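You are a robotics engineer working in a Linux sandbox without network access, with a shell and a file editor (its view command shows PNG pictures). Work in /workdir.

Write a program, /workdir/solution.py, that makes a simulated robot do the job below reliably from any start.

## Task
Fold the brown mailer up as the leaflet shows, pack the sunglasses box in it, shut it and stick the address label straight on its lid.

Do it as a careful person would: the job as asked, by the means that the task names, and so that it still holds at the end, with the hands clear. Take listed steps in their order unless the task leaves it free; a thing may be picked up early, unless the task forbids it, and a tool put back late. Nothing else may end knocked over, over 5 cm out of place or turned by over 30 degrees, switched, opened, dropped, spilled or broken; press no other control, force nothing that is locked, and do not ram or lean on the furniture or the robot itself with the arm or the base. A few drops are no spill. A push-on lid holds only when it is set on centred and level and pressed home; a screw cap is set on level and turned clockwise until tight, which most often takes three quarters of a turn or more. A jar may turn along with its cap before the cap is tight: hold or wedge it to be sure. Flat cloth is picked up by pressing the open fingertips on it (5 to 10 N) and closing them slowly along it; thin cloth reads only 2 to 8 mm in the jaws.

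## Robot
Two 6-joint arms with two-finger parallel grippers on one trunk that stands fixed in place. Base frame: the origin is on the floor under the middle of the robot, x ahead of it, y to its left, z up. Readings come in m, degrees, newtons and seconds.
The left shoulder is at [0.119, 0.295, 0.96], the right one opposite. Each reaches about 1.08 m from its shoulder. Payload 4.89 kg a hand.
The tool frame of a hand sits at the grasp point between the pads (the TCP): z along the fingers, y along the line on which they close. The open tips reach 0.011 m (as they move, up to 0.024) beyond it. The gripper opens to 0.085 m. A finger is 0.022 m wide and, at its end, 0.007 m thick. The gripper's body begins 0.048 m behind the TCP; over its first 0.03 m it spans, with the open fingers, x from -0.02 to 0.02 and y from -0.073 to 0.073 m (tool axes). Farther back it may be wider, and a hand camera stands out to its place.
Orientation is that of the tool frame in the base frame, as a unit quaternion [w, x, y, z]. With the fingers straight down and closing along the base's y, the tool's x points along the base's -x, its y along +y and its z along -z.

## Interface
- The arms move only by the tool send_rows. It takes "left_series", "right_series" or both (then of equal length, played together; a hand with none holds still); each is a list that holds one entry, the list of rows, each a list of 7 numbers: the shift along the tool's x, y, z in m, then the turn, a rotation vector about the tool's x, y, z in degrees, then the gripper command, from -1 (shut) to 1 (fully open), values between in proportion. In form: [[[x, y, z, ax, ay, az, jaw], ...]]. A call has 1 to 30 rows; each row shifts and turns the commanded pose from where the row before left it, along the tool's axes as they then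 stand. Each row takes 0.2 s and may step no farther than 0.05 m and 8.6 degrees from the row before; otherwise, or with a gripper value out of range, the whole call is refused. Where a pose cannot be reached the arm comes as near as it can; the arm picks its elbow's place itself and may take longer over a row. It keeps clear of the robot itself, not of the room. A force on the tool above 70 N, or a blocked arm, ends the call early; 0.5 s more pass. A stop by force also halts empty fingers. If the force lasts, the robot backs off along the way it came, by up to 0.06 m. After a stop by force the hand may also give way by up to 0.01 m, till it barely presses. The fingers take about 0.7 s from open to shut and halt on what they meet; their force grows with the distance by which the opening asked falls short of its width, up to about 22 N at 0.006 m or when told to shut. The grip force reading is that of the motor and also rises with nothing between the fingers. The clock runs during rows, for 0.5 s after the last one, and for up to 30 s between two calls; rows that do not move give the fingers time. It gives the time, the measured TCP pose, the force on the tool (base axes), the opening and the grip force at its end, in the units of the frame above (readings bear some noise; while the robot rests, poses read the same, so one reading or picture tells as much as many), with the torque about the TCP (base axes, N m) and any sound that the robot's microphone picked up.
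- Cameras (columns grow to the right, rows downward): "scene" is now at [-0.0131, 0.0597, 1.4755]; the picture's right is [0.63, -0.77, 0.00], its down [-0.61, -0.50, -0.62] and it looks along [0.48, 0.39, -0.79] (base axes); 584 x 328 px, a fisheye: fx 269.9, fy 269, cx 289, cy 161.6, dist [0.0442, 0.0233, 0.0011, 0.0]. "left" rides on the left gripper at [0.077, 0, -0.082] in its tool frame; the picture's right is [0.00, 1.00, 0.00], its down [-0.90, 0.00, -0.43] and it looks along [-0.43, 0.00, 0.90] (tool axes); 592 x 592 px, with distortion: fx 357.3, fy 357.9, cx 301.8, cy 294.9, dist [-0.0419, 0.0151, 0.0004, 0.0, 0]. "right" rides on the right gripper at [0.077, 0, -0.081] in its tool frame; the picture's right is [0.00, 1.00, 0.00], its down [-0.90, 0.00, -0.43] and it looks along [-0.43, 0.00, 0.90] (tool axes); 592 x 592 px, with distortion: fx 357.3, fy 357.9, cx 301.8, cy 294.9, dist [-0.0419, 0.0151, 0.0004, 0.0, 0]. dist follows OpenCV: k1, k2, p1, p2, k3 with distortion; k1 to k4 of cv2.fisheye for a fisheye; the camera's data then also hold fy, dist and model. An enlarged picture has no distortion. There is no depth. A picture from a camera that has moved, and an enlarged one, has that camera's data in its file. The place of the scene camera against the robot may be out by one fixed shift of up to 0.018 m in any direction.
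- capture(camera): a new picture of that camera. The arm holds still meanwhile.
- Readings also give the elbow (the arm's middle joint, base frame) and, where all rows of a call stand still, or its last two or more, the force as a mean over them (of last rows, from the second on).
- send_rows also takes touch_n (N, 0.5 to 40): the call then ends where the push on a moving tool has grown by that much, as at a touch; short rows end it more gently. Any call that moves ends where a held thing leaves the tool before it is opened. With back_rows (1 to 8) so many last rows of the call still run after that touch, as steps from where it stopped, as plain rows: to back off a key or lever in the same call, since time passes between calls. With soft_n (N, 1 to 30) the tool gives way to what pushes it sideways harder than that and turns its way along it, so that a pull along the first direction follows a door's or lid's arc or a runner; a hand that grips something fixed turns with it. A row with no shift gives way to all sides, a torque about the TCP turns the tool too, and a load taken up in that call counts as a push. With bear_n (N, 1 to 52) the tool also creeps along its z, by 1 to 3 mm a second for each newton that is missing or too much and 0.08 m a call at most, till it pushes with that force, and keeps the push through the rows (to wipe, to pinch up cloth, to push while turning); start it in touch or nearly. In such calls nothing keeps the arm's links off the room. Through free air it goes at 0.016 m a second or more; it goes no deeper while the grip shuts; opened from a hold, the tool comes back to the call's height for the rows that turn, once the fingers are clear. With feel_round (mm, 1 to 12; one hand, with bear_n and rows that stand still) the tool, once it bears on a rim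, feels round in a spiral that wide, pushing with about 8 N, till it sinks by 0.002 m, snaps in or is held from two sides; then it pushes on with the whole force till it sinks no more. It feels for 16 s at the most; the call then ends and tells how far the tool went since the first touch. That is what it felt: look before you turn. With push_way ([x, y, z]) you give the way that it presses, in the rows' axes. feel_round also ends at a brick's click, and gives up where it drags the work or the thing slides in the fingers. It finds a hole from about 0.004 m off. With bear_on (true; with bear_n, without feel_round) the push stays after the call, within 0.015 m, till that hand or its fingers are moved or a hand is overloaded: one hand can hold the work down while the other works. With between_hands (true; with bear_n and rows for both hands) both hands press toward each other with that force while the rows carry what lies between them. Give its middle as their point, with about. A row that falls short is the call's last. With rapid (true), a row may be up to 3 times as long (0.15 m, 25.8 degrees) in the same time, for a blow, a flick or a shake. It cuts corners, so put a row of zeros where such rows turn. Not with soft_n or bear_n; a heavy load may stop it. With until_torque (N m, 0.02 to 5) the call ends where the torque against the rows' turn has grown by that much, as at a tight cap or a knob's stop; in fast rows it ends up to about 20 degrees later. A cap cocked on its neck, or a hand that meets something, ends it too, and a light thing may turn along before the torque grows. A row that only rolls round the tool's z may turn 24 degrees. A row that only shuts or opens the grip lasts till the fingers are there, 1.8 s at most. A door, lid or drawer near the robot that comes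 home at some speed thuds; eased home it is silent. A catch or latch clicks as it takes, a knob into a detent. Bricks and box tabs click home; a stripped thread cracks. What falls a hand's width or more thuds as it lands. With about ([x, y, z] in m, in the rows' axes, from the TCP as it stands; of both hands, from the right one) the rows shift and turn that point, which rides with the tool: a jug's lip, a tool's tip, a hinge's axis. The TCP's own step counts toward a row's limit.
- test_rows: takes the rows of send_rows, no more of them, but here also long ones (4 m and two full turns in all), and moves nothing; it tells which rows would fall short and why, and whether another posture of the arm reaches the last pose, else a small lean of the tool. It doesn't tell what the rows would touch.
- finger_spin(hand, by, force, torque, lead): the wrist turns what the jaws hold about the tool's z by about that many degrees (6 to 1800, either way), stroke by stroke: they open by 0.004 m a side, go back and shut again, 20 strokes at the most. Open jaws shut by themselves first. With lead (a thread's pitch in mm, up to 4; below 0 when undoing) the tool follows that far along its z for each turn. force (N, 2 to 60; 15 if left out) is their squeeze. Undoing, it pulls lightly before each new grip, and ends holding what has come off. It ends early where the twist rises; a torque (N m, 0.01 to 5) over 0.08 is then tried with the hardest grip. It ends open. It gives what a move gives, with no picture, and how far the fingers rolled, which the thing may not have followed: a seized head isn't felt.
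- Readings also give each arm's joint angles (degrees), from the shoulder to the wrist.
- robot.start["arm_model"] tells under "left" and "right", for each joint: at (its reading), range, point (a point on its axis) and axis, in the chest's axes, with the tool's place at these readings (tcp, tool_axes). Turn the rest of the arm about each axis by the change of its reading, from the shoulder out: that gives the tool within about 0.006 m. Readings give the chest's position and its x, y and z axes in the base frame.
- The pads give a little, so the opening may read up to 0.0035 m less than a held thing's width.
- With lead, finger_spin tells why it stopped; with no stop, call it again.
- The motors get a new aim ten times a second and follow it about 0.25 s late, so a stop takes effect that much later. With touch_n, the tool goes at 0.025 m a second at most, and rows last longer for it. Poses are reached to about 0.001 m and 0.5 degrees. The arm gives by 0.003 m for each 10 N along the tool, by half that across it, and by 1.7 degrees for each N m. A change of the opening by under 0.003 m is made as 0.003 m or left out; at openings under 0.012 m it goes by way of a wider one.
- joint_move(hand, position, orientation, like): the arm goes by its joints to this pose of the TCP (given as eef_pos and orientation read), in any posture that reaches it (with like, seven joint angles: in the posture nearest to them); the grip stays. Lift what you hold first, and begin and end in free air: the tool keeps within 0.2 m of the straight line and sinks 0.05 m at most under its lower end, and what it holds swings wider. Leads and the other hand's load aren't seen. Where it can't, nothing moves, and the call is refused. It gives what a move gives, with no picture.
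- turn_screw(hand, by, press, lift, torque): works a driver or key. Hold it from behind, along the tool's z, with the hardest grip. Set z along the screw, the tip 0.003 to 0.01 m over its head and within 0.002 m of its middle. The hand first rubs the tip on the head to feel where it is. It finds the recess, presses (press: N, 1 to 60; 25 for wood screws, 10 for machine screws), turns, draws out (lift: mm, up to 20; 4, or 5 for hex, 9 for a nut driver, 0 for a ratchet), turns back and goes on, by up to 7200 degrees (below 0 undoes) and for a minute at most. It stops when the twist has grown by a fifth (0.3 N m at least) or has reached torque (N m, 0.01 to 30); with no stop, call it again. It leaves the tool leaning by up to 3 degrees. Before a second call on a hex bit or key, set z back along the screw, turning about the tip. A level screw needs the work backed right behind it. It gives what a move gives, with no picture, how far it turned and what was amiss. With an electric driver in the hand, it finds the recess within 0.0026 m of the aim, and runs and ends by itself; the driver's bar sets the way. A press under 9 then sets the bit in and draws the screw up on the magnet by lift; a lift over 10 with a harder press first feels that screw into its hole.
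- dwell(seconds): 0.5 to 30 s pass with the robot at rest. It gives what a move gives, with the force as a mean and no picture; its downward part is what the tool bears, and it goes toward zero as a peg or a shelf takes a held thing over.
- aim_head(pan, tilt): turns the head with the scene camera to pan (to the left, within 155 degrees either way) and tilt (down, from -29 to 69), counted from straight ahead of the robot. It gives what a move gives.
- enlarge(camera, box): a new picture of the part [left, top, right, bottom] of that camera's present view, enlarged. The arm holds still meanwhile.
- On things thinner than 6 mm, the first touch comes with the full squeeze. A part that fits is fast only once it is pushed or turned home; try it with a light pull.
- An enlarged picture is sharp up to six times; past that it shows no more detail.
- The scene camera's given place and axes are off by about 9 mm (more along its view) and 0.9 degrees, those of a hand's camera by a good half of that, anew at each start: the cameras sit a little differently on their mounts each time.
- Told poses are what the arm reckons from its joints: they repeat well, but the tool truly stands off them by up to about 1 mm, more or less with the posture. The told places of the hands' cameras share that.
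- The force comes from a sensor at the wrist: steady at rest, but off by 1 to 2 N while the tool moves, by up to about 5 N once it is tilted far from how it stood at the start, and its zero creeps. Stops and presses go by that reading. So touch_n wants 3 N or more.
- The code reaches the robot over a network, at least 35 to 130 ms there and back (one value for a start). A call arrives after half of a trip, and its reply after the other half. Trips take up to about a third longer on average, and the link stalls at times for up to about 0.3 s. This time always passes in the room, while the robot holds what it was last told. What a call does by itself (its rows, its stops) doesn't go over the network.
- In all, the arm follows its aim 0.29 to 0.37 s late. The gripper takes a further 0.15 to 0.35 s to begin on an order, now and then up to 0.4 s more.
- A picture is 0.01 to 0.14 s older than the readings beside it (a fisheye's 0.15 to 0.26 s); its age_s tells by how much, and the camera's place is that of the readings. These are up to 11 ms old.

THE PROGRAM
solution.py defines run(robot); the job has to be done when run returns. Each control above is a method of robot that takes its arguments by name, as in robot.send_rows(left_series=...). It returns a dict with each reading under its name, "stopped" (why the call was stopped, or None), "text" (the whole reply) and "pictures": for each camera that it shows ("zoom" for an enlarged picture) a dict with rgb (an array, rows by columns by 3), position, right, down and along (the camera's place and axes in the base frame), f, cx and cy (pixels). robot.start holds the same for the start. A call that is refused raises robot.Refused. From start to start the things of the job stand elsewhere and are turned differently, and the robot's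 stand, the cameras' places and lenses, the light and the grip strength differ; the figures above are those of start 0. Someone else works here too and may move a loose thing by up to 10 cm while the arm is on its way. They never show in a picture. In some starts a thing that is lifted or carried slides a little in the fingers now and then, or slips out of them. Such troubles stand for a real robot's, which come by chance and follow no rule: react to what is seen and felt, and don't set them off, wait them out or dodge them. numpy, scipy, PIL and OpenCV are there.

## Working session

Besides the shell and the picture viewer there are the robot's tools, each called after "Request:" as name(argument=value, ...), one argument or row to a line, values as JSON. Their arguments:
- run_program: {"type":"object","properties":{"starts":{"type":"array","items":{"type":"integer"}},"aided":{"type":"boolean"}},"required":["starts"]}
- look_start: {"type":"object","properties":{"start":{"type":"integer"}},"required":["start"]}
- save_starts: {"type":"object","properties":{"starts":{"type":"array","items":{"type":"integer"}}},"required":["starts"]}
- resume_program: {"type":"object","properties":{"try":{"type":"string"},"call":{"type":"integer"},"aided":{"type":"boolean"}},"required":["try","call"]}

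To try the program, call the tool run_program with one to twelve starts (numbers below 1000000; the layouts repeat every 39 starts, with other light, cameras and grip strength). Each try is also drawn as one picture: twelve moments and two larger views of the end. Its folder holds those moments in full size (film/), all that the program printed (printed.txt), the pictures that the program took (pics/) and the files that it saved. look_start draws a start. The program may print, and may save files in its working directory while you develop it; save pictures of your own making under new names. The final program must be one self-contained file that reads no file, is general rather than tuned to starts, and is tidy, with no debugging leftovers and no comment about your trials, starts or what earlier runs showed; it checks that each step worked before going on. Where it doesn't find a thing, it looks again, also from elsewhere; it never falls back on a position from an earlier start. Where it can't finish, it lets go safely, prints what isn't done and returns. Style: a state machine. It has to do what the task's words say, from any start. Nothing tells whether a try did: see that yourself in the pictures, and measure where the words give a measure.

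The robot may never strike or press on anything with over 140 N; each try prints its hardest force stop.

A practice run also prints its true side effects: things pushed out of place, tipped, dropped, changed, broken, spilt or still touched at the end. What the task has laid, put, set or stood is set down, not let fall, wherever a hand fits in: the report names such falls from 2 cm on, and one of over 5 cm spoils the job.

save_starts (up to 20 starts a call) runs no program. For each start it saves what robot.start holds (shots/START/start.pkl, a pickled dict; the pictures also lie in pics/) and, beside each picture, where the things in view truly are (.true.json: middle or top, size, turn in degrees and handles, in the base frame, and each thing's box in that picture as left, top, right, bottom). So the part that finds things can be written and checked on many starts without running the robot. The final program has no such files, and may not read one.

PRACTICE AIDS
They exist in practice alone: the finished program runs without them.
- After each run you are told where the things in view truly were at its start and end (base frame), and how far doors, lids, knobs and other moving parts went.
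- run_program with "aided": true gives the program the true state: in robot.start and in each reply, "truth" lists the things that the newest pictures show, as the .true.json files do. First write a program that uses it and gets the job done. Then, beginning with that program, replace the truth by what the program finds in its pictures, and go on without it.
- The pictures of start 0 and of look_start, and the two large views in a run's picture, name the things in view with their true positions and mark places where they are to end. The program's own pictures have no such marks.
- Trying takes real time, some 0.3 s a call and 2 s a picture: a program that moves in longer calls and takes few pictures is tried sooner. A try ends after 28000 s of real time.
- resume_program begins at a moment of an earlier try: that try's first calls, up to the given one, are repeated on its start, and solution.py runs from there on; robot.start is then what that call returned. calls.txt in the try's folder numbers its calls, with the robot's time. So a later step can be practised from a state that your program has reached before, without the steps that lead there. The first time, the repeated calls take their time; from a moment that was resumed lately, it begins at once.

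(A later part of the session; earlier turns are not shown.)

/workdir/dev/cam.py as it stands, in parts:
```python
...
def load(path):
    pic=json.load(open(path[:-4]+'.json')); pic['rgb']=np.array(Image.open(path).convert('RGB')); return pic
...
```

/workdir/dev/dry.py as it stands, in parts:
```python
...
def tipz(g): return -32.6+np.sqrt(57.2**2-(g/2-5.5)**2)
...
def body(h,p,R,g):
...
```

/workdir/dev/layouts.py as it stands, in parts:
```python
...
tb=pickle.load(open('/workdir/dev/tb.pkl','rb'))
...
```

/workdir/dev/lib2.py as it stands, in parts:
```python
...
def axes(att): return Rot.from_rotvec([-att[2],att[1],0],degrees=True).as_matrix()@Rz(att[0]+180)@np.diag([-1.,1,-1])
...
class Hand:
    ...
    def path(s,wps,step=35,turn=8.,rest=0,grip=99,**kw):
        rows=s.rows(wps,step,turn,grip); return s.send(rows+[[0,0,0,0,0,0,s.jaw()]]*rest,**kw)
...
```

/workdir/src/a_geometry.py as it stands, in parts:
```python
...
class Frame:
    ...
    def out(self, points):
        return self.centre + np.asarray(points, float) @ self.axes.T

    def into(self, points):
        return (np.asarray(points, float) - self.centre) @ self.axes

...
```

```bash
            return attitude(90 - 90 * hand.side, angle, 90)

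        def on_lid(lid, lean, gap=0):
            face = np.array([0, cosd(lid), sind(lid)])
            into = -hand.finger * tool_axes(leaning(lean))[:, 1] @ face
            return astride_tuck(lid, 0, 0)[0] + face * 7 * max(0, into, -into * (gap < 10)), leaning(lean), gap

        def astride(lid, tuck, reach):
            place, other = astride_tuck(lid, tuck, reach)
            span = other - place
            return place, leaning(np.degrees(np.arctan2(span[2], -span[1]))), length(span)

        helper.pin(np.array([side * 103, 0, WALL_TOP]), sided(side, 180, 30, 180), force=15)
        self.look()
        hand.lead_with(leaning(0), V)
        hand.fly(((0, -60, 290),), ((0, 95, 275), leaning(20), 0), on_lid(-12, 28))
        hand.move(*[on_lid(lid, np.interp(lid, (0, 48), (30, 45))) for lid in arc(-12, 48, step=5)], step=8, wait=0.4)
        hand.move(on_lid(48, 45, astride(48, 40, 42)[2]), astride(48, 40, 42), grip=15)
        hand.move(*[astride(48, tuck, np.interp(tuck, (70, 100), (42, 32))) for tuck in arc(40, 116, step=6)], grip=4, wait=0.6)
        hand.move(*[astride(lid, 116, 32) for lid in arc(48, 69, step=3)], wait=0.4)
        hand.move((*astride(69, 116, 32)[:2], 55), on_lid(69, 0, 55), grip=6, turn=6, wait=0.2)
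        hand.move(*[on_lid(lid, 0, 55) for lid in arc(69, 89, step=3)], wait=0.4)
        hand.press(12)
        hand.withdraw(200)
        helper.withdraw()
        self.stand_off()
        self.folds.update(lid=91, tuck=89)
        self.look()
        if self.folds['lid'] < 86:
            raise Trouble('the lid is not shut')
        return 'peel_label'

    # -- the label

    def room_for(self, hand, frame, place, pose):
        """The least of the reach left over and the arm's distances from the wall and the table."""
        axes = frame.axes @ tool_axes(pose)
        rods, reach = hand.links(frame.out(place) - axes[:, 2] * tip_reach(0), axes)
        ends = [(self.bench.into(end), radius) for *ends, radius in rods[:-1] for end in ends]
        return min(reach, *(min(-end[0], max(end[2], -end[1])) - radius for end, radius in ends))

    def peel_label(self):
        """Pinch a corner of the label's free strip, turn it upright and draw the label off the feeder."""
        hand = self.near

        def corner(slope, skew, pull=0):
            place = LABEL_CREASE + U * PINCH_SIDEWAYS + sloping(slope) * (7 + 11 * sind(skew) + pull)
            return place, label_pose(slope, skew)

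        def merit(skew):
            room = min(self.room_for(hand, self.feeder, *corner(slope, skew, pull))
                       for slope, pull in ((38, 0), (65, 0), (90, 0), (90, 110)))
            return min(room, 25) - skew / 20

        hand.lead_with()
        hand.fly(hand.above(220))
        for _ in range(4):
            self.rig.frame = self.feeder
            skew = max(range(0, 60, 5), key=merit)
            place, pose = corner(38, skew)
            hand.fly((place + (-40 * sind(skew), -70, 130), pose, 46))
            hand.fly((place + (-15 * sind(skew), -60, 45),))
            self.feeder = self.eyes.feeder(self.feeder)
            if self.rig.frame.offset(self.feeder)[0] < 8:
                break
            hand.fly(hand.above(200))
        self.rig.frame = self.feeder
        hand.fly((place + (0, -45, 8), pose), (place + (0, -4, -2),), step=20)
        hand.move((place, pose, 0), grip=6, wait=1)
        hand.move(*[corner(slope, skew) for slope in arc(38, 90, step=5)], turn=5, wait=0.6)
        hand.move(corner(90, skew, 14), step=2, wait=0.4)
        place = corner(90, skew, 14)[0]
        hand.fly((place + (0, 20, 50),), (place + (0, 20, 100),), step=8)
        self.label_grip = skew
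        return 'stick_label'

    def stick_label(self):
        """Lay the label down from its far edge, then hold it with one finger while the glued one comes off."""
        hand, skew = self.near, self.label_grip
        self.rig.frame = self.mailer
        hand.fly(((LABEL_PLACE[0] + PINCH_SIDEWAYS, 50, 205), label_pose(90, skew)), step=25)
        sideways, down, slant = self.eyes.hanging_label(hand, self.mailer, (-PINCH_SIDEWAYS, 7 + 11 * sind(skew) + 19))
        self.look()
        skew += slant
        far_edge = LABEL_PLACE + (-sideways, LABEL_SIZE / 2, 0)

        def laying(slope, corner_slope, lift=0):
            crease = far_edge + sloping(slope) * LABEL_SIZE * 2 / 3
            return crease + sloping(corner_slope) * (down - LABEL_SIZE / 6) + UP * lift, label_pose(corner_slope, skew)

        hand.fly(laying(65, 65, 40), laying(45, 45, 22), step=20)
        hand.move(laying(45, 45), step=4, wait=0.4)
        hand.move(*[laying(slope, 45) for slope in arc(45, 1, step=4)], wait=0.4)
        hand.move(*[laying(1, slope) for slope in arc(45, 110, step=6)], wait=0.4)
        place, pose = laying(1, 110)
        hand.lead_with(pose, -V)
        hand.move((place, pose, 18), grip=5, wait=0.6)
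        hand.press(6)
        hand.lead_with(pose, V)
        hand.move((hand.tip - UP * 1.5, pose, 72), grip=3, wait=0.6)
        hand.withdraw(130)
        self.label_grip = None
        return 'rub_label'

    def rub_label(self):
        hand = self.near
        pose = attitude(hand.easiest(90, 270))
        hand.lead_with()
        self.hover(hand, (LABEL_PLACE + UP * 110, pose, 0))
        for u, v in ((0, 0), (0, 1), (1, 1), (1, 0), (1, -1), (0, -1), (-1, -1), (-1, 0), (-1, 1)):
            spot = LABEL_PLACE + np.array([u, v, 0]) * LABEL_SIZE / 3
            hand.fly((spot + UP * 10,))
            hand.touch(spot - UP * 8)
            hand.press(10)
            hand.fly((spot + UP * 10,))
        hand.fly((LABEL_PLACE + (0, -60, 220), None, FULL_GAP))
        self.look()
        return 'done'


# ---------------------------------------------------------------- planning the blank's way

BLANK_PIVOT = -25 * V
BLANK_POINTS = np.concatenate([np.linspace(plate[0], np.roll(plate[0], 1, axis=0), 6).reshape(-1, 3)
                               for plate in mailer_plates({}).values()])


def next_move(blank, goal, free, bench, box):
    """The next turn of the blank, or else the place to slide it to first, that keeps it clear of other things."""
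    taken = ~free.cells
    cv2.fillPoly(taken.view(np.uint8), [free.cell_of(box.out(BOX[0])).astype(np.int32)], 1)
    room = cv2.distanceTransform((~taken).astype(np.uint8), cv2.DIST_L2, 5) * free.cell

    def clearance(points, shifts):
        """For each shift, how near the shifted points come to something."""
        column, row = np.moveaxis(free.cell_of(points + shifts[:, None]), -1, 0)
        return map_coordinates(room, [row, column], order=1, mode='nearest').min(axis=1)

    error = wrap(goal.yaw - blank.yaw)
    if abs(error) < 1.5:
        return 0, goal.centre
    offsets = np.arange(-120, 121, 10)
    shifts = np.array([(x, y, 0) for x in offsets for y in offsets], float) @ bench.axes.T
    shifts = shifts[bench.into(blank.out(V * 55) + shifts)[:, 1] > 70]
    on_the_way = np.min([clearance(blank.out(BLANK_POINTS), shifts * part) for part in (0.4, 0.7, 1)], axis=0)
    options = []
    for turn in {np.clip(error, -limit, limit) for limit in (35, 20, 10)}:
        sweep = np.concatenate([blank.swung(BLANK_PIVOT, angle).out(BLANK_POINTS) for angle in arc(0, turn, step=5)[1:]])
        clear = np.minimum(np.minimum(clearance(sweep, shifts), on_the_way + 8), 14)
        for shift, gap in zip(shifts, clear):
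            sliding = 0 if length(shift) < 1 else 5 + length(shift) / 100
            options.append((gap + abs(turn) / 5 - sliding - length(blank.centre + shift - goal.centre) / 60, turn, *shift))
    _, turn, *shift = max(options)
    return (turn, None) if length(shift) < 1 else (0, blank.centre + shift)


def run(robot):
    job, state = Job(robot), 'survey'
    while state != 'done':
        state = getattr(job, state)()
E
cat > dev/fake_eyes.py <<'E'

class FreeMap:
    cell = 4.0
    def __init__(self, bench):
        self.bench = bench; self.cells = np.ones((200, 240), bool)
    def cell_of(self, points):
        return (self.bench.into(points)[..., :2] + (900, 280)) / self.cell

TRUTH_NAMES={'front':'front wall','back':'back wall','lid':'lid','tuck':'tuck flap'}
for s_,n_ in((-1,'left'),(1,'right')):
    for k_,v_ in (('front ear','front ear'),('back ear','back ear'),('outer','outer wall'),('top','wall top'),('inner','inner wall'),('wing','lid wing')): TRUTH_NAMES[k_,s_]=n_+' '+v_
class Eyes:
    """stand-in that reads the truth; takes the pictures that the real one will take"""
    def __init__(s, rig): s.rig=rig; s.T={}; s.keep(rig.readings)
    def keep(s, r):
        for t in r.get('truth',[]): s.T[t['name']]=t
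    def frame(s, n): t=s.T[n]; return Frame(np.array(t['centre'])*1000,t['yaw'])
    def snap(s, hand): r=s.rig.robot.capture(camera=hand.name); s.keep(r)
    def overview(s): r=s.rig.robot.capture(camera='scene'); s.keep(r)
    def zoom(s, P, half=60):
        pic=s.rig.robot.start['pictures']['scene']; d=np.array(P)/1000-pic['position']; x,y,z=d@pic['right'],d@pic['down'],d@pic['along']
        r=np.hypot(x,y); th=np.arctan2(r,z); k=pic['dist']; td=th*(1+k[0]*th**2+k[1]*th**4)
        u=int(np.clip(pic['cx']+pic['f']*x/r*td,half,584-half)); v=int(np.clip(pic['cy']+pic['f']*y/r*td,half,328-half))
        s.keep(s.rig.robot.enlarge(camera='scene',box=[u-half,v-half,u+half,v+half]))
    def all(s,P,name,half=60):
        s.T.pop(name,None)
        for h in s.rig.hands: s.snap(h)
        s.zoom(P,half)
    def find_blank(s): s.start=s.frame('brown mailer'); return s.start
    def calibrate(s, views, frame): s.zoom(frame.out((0,70,0)),85); return s.frame('brown mailer')
    def bench(s, views, mailer):
        k=min(TB,key=lambda k:length(np.array(k[0])-s.start.centre[:2])+abs(wrap(k[1]-s.start.yaw))); T=Frame(k[2],k[3]); bench=T.moved(728,-162); F=FreeMap(bench); c=np.zeros(F.cells.shape,np.uint8)
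        for P in (T.out(block((-500,-135,0),(30,420,1))[0]),T.out(block((0,290,0),(900,600,1))[0]),s.frame('address label').out(block((-57,-50,0),(57,86,1))[0])): cv2.fillPoly(c,[F.cell_of(P).astype(np.int32)],1)
        F.cells=c==0; return bench,F
    def find_box(s, views): return s.frame('sunglasses box')
    def find_feeder(s, views): return s.frame('address label')
    def mailer(s, frame, folds):
        s.all(frame.out((0,40,40)),'brown mailer',75); folds=dict(folds)
        for k,n in TRUTH_NAMES.items():
            if 'brown mailer '+n in s.T: folds[k]=s.T.pop('brown mailer '+n)['now']
        return (s.frame('brown mailer') if 'brown mailer' in s.T else frame),folds
    def box(s, frame): s.all(frame.out((0,0,20)),'sunglasses box',45); return s.frame('sunglasses box') if 'sunglasses box' in s.T else frame
    def feeder(s, frame): s.all(frame.out((0,0,60)),'address label',45); return s.frame('address label') if 'address label' in s.T else frame
    def hanging_label(s, hand, frame, guess):
        s.all(frame.out((0,50,150)),'address label',45)
        if 'address label' not in s.T: return (*guess,0)
        t=s.T['address label']; d=frame.into(np.array(t['centre'])*1000)-hand.tip; h=(t['foot_top_z'][1]-t['foot_top_z'][0])*1000
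        a=np.clip((h-101)/1.7,0,10); d=turned(-V*a)@d; return d[0],-d[2],a
E
python - <<'E'
import sys; sys.path.insert(0,'/workdir/dev'); from layouts import *
open('/workdir/dev/tbl2.py','w').write('\nTB='+str([([round(x*1000) for x in truth(s)['brown mailer']['centre'][:2]],truth(s)['brown mailer']['yaw'],[round(float(x)*1000) for x in tb[s][0]],tb[s][1]) for s in range(39)])+'\n')
E
cat > dev/dry2.py <<'E'
"""offline dry run of src/: python dev/dry2.py [layouts]"""
import sys,os,pickle,numpy as np
sys.path.insert(0,'/workdir/dev'); import card; from dry import body,dbox; from kin import Arm; from layouts import tb,truth
from scipy.spatial.transform import Rotation as Rot
from scipy.spatial.distance import cdist
W='/workdir/'
g={}
for f in ('src/a_geometry.py','src/b_hand.py','dev/tbl2.py','dev/fake_eyes.py','src/d_job.py'): exec(compile(open(W+f).read(),f,'exec'),g)
Frame=g['Frame']; E0=g['Eyes']
class Eyes(E0):
    def snap(s,*a): pass
    overview=zoom=all=snap
    def mailer(s,f,folds): return f,folds
    def box(s,f): return f
    feeder=box
    def hanging_label(s,h,f,guess): return guess[0],guess[1],4
    def settled(s,*a): return True
g['Eyes']=Eyes
KEY={'front':'fw','back':'bw','lid':'lid','tuck':'tuck'}
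for s_,k in((-1,'l'),(1,'r')):
    for a,b in(('front ear','fe'),('back ear','be'),('outer','ow'),('top','wt'),('inner','iw'),('wing','wing')): KEY[a,s_]=k+b
SKIP={'lift_back':'all','raise_back':'bw lid tuck Nwing Fwing','raise_front':'fw','fold_ears':'Sbe Sfe Swing','raise_side':'Sow Swt Siw','roll_side':'Sow Swt Siw Sbe Sfe','crease_tuck':'tuck','fold_wing':'Swing','shut':'lid tuck lwing rwing','align':'all','rub_label':'lid'}
class Dry:
    class Refused(Exception): pass
    def __init__(s,n):
        s.start=dict(pickle.load(open(f'{W}shots/{n}/start.pkl','rb'))); o,y=tb[n]; s.T=Frame(o*1000,y); s.start['truth']=list(truth(n).values())
        s.pose={}; s.g={}; s.B={}
        for h in('left','right'):
            w,x,y,z=s.start[h+'_orientation']; s.pose[h]=np.array(s.start[h+'_eef_pos']),Rot.from_quat([x,y,z,w]).as_matrix(); s.g[h]=85; s.B[h]=body(h,*s.pose[h],85)
        s.n=s.t=0; s.out=[]; s.A=None
    def reply(s,stopped=None):
        r=dict(stopped=stopped,text='heard: click, click',time=s.t)
        for h,(p,R) in s.pose.items():
            x,y,z,w=Rot.from_matrix(R).as_quat(); r.update({h+'_eef_pos':p,h+'_orientation':[w,x,y,z],h+'_gripper_width':(53.7 if abs(s.g[h]-52)<.1 and s.state=='pack' else max(s.g[h],3))/1000,h+'_ft_force':[0,0,0],h+'_finger_force':5})
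        return r
    def send_rows(s,**kw):
        s.n+=1; worst={}; stop=None; J=s.job
        def note(k,v,lim):
            if v<lim: worst[k]=min(v,worst.get(k,1e9))
        h='left' if 'left_series' in kw else 'right'; rows=kw[h+'_series'][0]; assert len(rows)<=30
        A={KEY[k]:v for k,v in J.folds.items()}; lr=lambda k:'l' if k<0 else 'r'
        skip=SKIP.get(s.state,'').replace('S',lr(J.side)).replace('N','l').replace('F','r').split()
        P=[(n,card.points(n,A)) for n in card.PAN if n not in skip and not(n=='base' or n[1:] in('ow','wt','iw') and abs(A.get(n[0]+'ow',0))<5)]
        cp=np.vstack([p for n,p in P]); cn=sum([[n]*len(p) for n,p in P],[]); M=J.mailer; c,Mr=M.centre,M.axes
        held=J.near.carrying and J.pinch is not None and h==J.near.name
        if held and not s.held: p,R=s.pose[h]; s.held=(R.T@(c-p*1000),R.T@Mr)
        if not held: s.held=None
        z0=None
        for r in rows:
            s.t+=.2; p,R=s.pose[h]; assert np.linalg.norm(r[:3])<=.05 and np.linalg.norm(r[3:6])<=8.6,(s.state,r)
            same=not any(abs(x)>1e-9 for x in r[:6]) and abs((r[6]+1)*42.5-s.g[h])<.01
            p,R=p+R@r[:3],R@Rot.from_rotvec(r[3:6],degrees=True).as_matrix(); s.g[h]=(r[6]+1)*42.5; s.pose[h]=p,R
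            if same: continue
            s.B[h]=X,k,Q=body(h,p,R,s.g[h])
            for nm,lim in(('reach',8),('elbow',3),('shoulder',4),('roll',5),('wrist',15)): note(nm,Q[nm],lim)
            Y=s.B['left' if h=='right' else 'right'][0]
            note('arms',(cdist(X[:,:3],Y[:,:3])-X[:,3:]-Y[:,3]).min(),30)
            note('slab',dbox(np.vstack([X[:k],X[k+14:-3]]),(-200,-520,0),(170,520,800)),40)
            note('self',(cdist(X[:k,:3],X[k:k+26,:3])-X[k:k+26,3]).min(),25)
            T=np.c_[s.T.into(X[:,:3]),X[:,3]]; OB=[('board',(-500,-135,0),(30,200,12),5),('parts',(-400,-100,0),(10,200,55),10),('temples',(-200,120,0),(10,190,145),15),('wall',(728,-2000,-700),(900,900,2000),20)]
            for nm,lo,hi,lim in OB+[('table',(-500,-162,-40),(730,420,0),-1)]: note(nm,dbox(T,lo,hi),lim)
            T2=T.copy(); T2[:,1]-=.33*np.clip(T[:,2],0,215); note('leaflet',dbox(T2,(130,290,0),(480,330,215)),15)
            def things(X,pre=''):
                if J.feeder: note(pre+'feeder',dbox(np.c_[J.feeder.into(X[:,:3]),X[:,3]],(-57,-50 if s.state!='peel_label' else -20,0),(57,86,76 if s.state!='peel_label' else 74)),10 if s.state!='peel_label' else 1)
                if J.box and s.state not in('pack','fetch_box','make_room') and J.box.offset(M)[0]>30: note(pre+'teal',dbox(np.c_[J.box.into(X[:,:3]),X[:,3]],(-78,-27,0),(78,27,36)),10)
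            things(X)
            if s.state=='pack' and J.near.carrying and h==J.near.name:
                Z=(p*1000+np.array([(x,y,z) for x in np.linspace(-78,78,14) for y in(-27,27) for z in(8,42)])@R.T); note('TEAL/card',cdist(Z,cp@Mr.T+c).min()-1.5,5); note('TEAL/feeder',dbox(np.c_[J.feeder.into(Z),np.zeros(len(Z))],(-57,-50,0),(57,86,76)),10)
            if held:
                c=p*1000+R@s.held[0]; Mr=R@s.held[1]; Pw=np.vstack([card.points(n,A)[::3] for n in card.PAN])@Mr.T+c; Z=np.c_[Pw,np.zeros(len(Pw))]; things(Z,'card-')
                for nm,lo,hi in (('board',(-500,-135,0),(30,200,12)),('leaflet',(130,290,0),(480,330,215))): note('card-'+nm,dbox(np.c_[s.T.into(Pw),Z[:,3]],lo,hi),8)
                note('card-other',(cdist(Pw,Y[:,:3])-Y[:,3]).min(),30)
            if 'all' not in skip and not held:
                Pw=cp@Mr.T+c
                for part,(dd,j) in card.clear((Pw-p*1000)@R,s.g[h]).items():
                    if not(J.pinch and h==J.near.name or s.where().startswith(('take_hold','let_go'))) or cn[j]!='fw': note(part+'/'+cn[j],dd,1 if part in('pad','back') else 5)
                note('arm/card',(cdist(Pw[::3],X[k:,:3])-X[k:,3]).min(),15)
            if 'touch_n' in kw and r is rows[-3]: stop='touch'; break
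        s.t+=.6
        if worst: s.out.append((s.where()+h[0],worst))
        return s.reply(stop)
    def where(s):
        f=sys._getframe(1)
        while 'd_job' not in f.f_code.co_filename: f=f.f_back
        return '%s:%d'%(f.f_code.co_name,f.f_lineno)+('<'+s.state[:7] if f.f_code.co_name!=s.state else '')+' '
res={}
for n in map(int,sys.argv[1:] or (2,31,8,4,3,22,35,11,17,27)):
    d=Dry(n); d.held=None; d.job=J=g['Job'](d); d.state='survey'; moves=[]
    tb_,sb=J.turn_blank,J.slide_blank
    J.turn_blank=lambda t:(moves.append('%.0f'%t),tb_(t)); J.slide_blank=lambda p:(moves.append(str(d.T.into(p)[:2].round())),sb(p))
    while d.state!='done':
        try: d.state=getattr(J,d.state)()
        except g['Trouble'] as e: print(n,d.state,e); break
    print(n,'calls',d.n,'time %.0f'%d.t,' '.join(moves),'skew',[round(x) for x in J.near.pose])
    for k,w in d.out:
        for a,v in w.items(): e=res.setdefault(k,{}).setdefault(a,{}); e[n]=min(v,e.get(n,1e9))
for k,w in sorted(res.items(),key=lambda k:int(k[0].split(':')[1].split('<')[0].split()[0])): print(k,'; '.join('%s %.0f(%s)'%(a,min(e.values()),','.join(map(str,sorted(e,key=e.get)[:2]))+'+'*(len(e)>2)) for a,e in w.items()))
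E
time python dev/dry2.py 2 22
```

```text
2 calls 242 time 653 -4 [ 277. -132.] skew [201, 0, 0]
22 calls 274 time 729 [347. -48.] -35 [339. -83.] -35 [ 280. -132.] -30 [ 277. -132.] skew [176, 0, 0]
shove_box:129<fetch_b l arms 16(22); arm/card -37(22)
shove_box:131<fetch_b l arms 20(22); arm/card -32(22)
over_box:138<fetch_b l arms 25(22)
lift_back:221 l table -3(2)
lift_back:221 r table -3(22)
raise_front:279 r table -3(2)
raise_front:279 l table -3(22)
raise_front:281 l slab 12(2)
raise_front:283 l slab 22(2)
raise_front:293 r block/rwing 5(2)
raise_front:293 l block/lwing 5(22)
take_hold:309<present r link/lwing 3(2)
take_hold:309<present l link/rwing 3(22)
let_go:320<face_fr r link/lwing 3(2)
let_go:320<face_fr l link/rwing 3(22)
fold_ears:366 r arms 25(22)
fold_ears:369 l parts 1(2)
fold_ears:369 r arms 27(22)
fold_ears:370 l parts -5(2); link/fw 4(2); arms 28(2)
fold_ears:370 r arms 23(22); link/fw 4(22)
fold_ears:371 l arms 28(2)
fold_ears:371 r arms 28(22)
raise_side:387 l slab 16(2)
raise_side:387 r slab 28(22)
raise_side:388 l slab 35(2)
roll_side:406 l slab 32(2)
roll_side:407 l slab 37(2); arms 7(2)
roll_side:407 r arms 7(22)
roll_side:411 l arms 10(2)
roll_side:411 r arms 10(22)
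roll_side:416 l arms 25(2)
roll_side:416 r arms 25(22)
roll_side:418 l arms 28(2)
roll_side:418 r arms 28(22)
crease_tuck:438 l link/rwing 4(2)
crease_tuck:438 r link/lwing 4(22)
fold_wing:463 l link/lid -1(2); pad/lid 1(2)
fold_wing:463 r link/lid -1(22); pad/lid 1(22)
fold_wing:464 l link/lid -1(2); pad/lid 1(2)
fold_wing:464 r pad/lid 1(22); link/lid -1(22)
pack:520 l arms 17(22)
pack:522 r link/tuck -5(2)
pack:522 l link/tuck -5(22)
pack:523 r link/tuck -4(2); arm/card 8(2); link/lid 1(2); link/fw -2(2)
pack:523 l link/tuck -4(22); arm/card 8(22); link/lid 1(22); link/fw -2(22)
pack:525 r link/lid -2(2); arm/card 8(2)
pack:525 l link/lid -2(22); arm/card 8(22)
pack:526 r link/fw -0(2); arm/card 9(2); link/lid 4(2); pad/fw 1(2)
pack:526 l link/fw -0(22); arm/card 9(22); link/lid 4(22); pad/fw 1(22)
shut:556 r pad/fw -2(2)
shut:556 l pad/fw -2(22)
peel_label:596 l arms -4(22)
peel_label:597 l arms 25(22)
peel_label:603 l arms -22(22)
peel_label:604 l arms -22(22)
peel_label:605 l arms -7(22)
stick_label:626 r arms 17(2)
stick_label:629 r arms 15(2)
real	0m12.562s
user	0m12.443s
sys	0m0.248s
```

```bash
cd /workdir
sed -n '279p;281p;366p;369,371p;387p;406,407p' src/d_job.py; python - <<'E'
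import sys,json; sys.path.insert(0,'/workdir/dev')
from dry import *
import os; os.chdir('/workdir')
g={}; exec(open('src/a_geometry.py').read(),g); exec(open('src/b_hand.py').read(),g); exec(open('src/d_job.py').read(),g)
M=g['Frame']((649,-234),-73)
def B(h,tip,att,gap):
    R=M.axes@g['tool_axes'](att); p=M.out(tip)-R[:,2]*tipz(gap); return body(h,p/1000,R,gap)[0]
X=B('right',(-19.9,18.5,142.5),g['label_pose'](67,45),0); Y=B('left',(-230,-40,190),g['attitude'](90,55,180),85)
print((cdist(X[:,:3],Y[:,:3])-X[:,3:]-Y[:,3]).min())
sys.path.insert(0,'dev'); from layouts import *
import glob
seen={}
for s in range(39):
    T=g['Frame'](tb[s][0]*1000,tb[s][1])
    for cam in('scene','left','right'):
        d=json.load(open(f'shots/{s}/pics/000_{cam}.true.json'))
        for t in (d if isinstance(d,list) else d.get('things',d)):
            if 'mailer' in t['name'] and 'leaf' not in t['name'] or t['name'] in('address label','sunglasses box'): continue
            p=T.into(np.array(t.get('centre',t.get('top',[0,0,0])))*1000); seen.setdefault((t['name'],tuple((p/10).round()*10)),t.get('size'))
for k,v in sorted(seen.items(),key=lambda k:-k[0][1][0]): print(k,v)
E
```

```text
        helper.pin(np.array([65 * side, 27, CARD]), attitude(270, 23, 270 + 38 * side))
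        hand.fly((under + (0, -30, 60),), (under - V * 30,), (under,))
            hand.fly((place + wristward(first_pose) * 130, first_pose, 0))
            hand.fly((place,))
            hand.move(*folding(-68, 160), step=14, wait=3)
            hand.fly(*folding(160, 60), (folding(60, 60)[0][0] + (side * 50, 0, 80),), step=20)
        hand.fly((under + side * 35 * U,), (under,))
        hand.fly(*through((215, 110, 30, 55), (215, 90, 50, 55), (190, 35, 55, 55)))
        hand.move(*through((160, 45, 55, 55), (130, 55, 55, 55), (102, 55, 48, 55), (101, 55, 25, 55), (101, 56, 0, 56),
-4.638169450301028
('side shield', (np.float64(-0.0), np.float64(70.0), np.float64(30.0))) [0.003, 0.021, 0.041]
('left sport temple', (np.float64(-0.0), np.float64(150.0), np.float64(80.0))) [0.012, 0.015, 0.13]
('ear grip', (np.float64(0.0), np.float64(0.0), np.float64(20.0))) [0.008, 0.012, 0.03]
('brow pad', (np.float64(0.0), np.float64(-70.0), np.float64(10.0))) [0.044, 0.008, 0.011]
('left sport temple', (np.float64(-10.0), np.float64(150.0), np.float64(80.0))) [0.012, 0.015, 0.13]
('right sport temple', (np.float64(-80.0), np.float64(150.0), np.float64(80.0))) [0.012, 0.015, 0.13]
('ear grip', (np.float64(-80.0), np.float64(-0.0), np.float64(20.0))) [0.008, 0.012, 0.03]
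('side shield', (np.float64(-90.0), np.float64(70.0), np.float64(30.0))) [0.003, 0.021, 0.041]
('brow pad', (np.float64(-90.0), np.float64(-70.0), np.float64(10.0))) [0.044, 0.008, 0.011]
('ear grip', (np.float64(-90.0), np.float64(0.0), np.float64(20.0))) [0.008, 0.012, 0.03]
```

```bash
cd /workdir && ls -la . src dev && wc -l src/*
```

```text
.:
total 76
drwxr-xr-x  9 agent agent  4096 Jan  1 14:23 .
drwxr-xr-x 22 root  root   4096 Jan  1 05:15 ..
drwxr-xr-x  2 agent agent  4096 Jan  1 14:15 __pycache__
drwxr-xr-x  2 agent agent  4096 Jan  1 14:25 dev
drwxr-xr-x  2 agent agent  4096 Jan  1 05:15 pics
drwxr-xr-x 46 agent agent  4096 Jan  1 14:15 runs
drwxr-xr-x 41 agent agent  4096 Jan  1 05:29 shots
-rw-r--r--  1 agent agent 27565 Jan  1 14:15 solution.py
drwxr-xr-x  2 agent agent  4096 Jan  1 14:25 src
drwxr-xr-x  3 agent agent  4096 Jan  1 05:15 start0

dev:
total 128
drwxr-xr-x 2 agent agent  4096 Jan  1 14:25 .
drwxr-xr-x 9 agent agent  4096 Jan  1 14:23 ..
-rw-r--r-- 1 agent agent  1313 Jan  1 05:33 cam.py
-rw-r--r-- 1 agent agent  3024 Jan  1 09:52 card.py
-rw-r--r-- 1 agent agent  7978 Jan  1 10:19 dry.py
-rw-r--r-- 1 agent agent  7176 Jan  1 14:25 dry2.py
-rw-r--r-- 1 agent agent  3333 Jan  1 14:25 fake_eyes.py
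-rwxr-xr-x 1 agent agent   252 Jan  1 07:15 go.sh
-rw-r--r-- 1 agent agent  1743 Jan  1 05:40 kin.py
-rw-r--r-- 1 agent agent   888 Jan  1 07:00 lay.py
-rw-r--r-- 1 agent agent  1395 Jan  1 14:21 layouts.py
-rwxr-xr-x 1 agent agent   233 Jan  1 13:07 lg.sh
-rwxr-xr-x 1 agent agent   201 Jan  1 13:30 lg2.sh
-rw-r--r-- 1 agent agent  3823 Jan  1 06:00 lib0.py
-rw-r--r-- 1 agent agent  6325 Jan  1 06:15 lib1.py
-rw-r--r-- 1 agent agent  7646 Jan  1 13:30 lib2.py
-rw-r--r-- 1 agent agent   755 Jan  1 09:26 mont.py
-rw-r--r-- 1 agent agent   713 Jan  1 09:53 opt.py
-rw-r--r-- 1 agent agent  2353 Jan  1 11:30 pinopt.py
-rw-r--r-- 1 agent agent  1092 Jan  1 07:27 search.py
-rw-r--r-- 1 agent agent 19568 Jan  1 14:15 steps.py
-rw-r--r-- 1 agent agent  2305 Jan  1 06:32 tb.pkl
-rw-r--r-- 1 agent agent   262 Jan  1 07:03 tbl.py
-rw-r--r-- 1 agent agent  1564 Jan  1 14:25 tbl2.py

src:
total 60
drwxr-xr-x 2 agent agent  4096 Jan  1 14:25 .
drwxr-xr-x 9 agent agent  4096 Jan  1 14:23 ..
-rw-r--r-- 1 agent agent  6135 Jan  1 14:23 a_geometry.py
-rw-r--r-- 1 agent agent  9894 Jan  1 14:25 b_hand.py
-rw-r--r-- 1 agent agent 31730 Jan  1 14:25 d_job.py
  173 src/a_geometry.py
  218 src/b_hand.py
  695 src/d_job.py
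 1086 total
```

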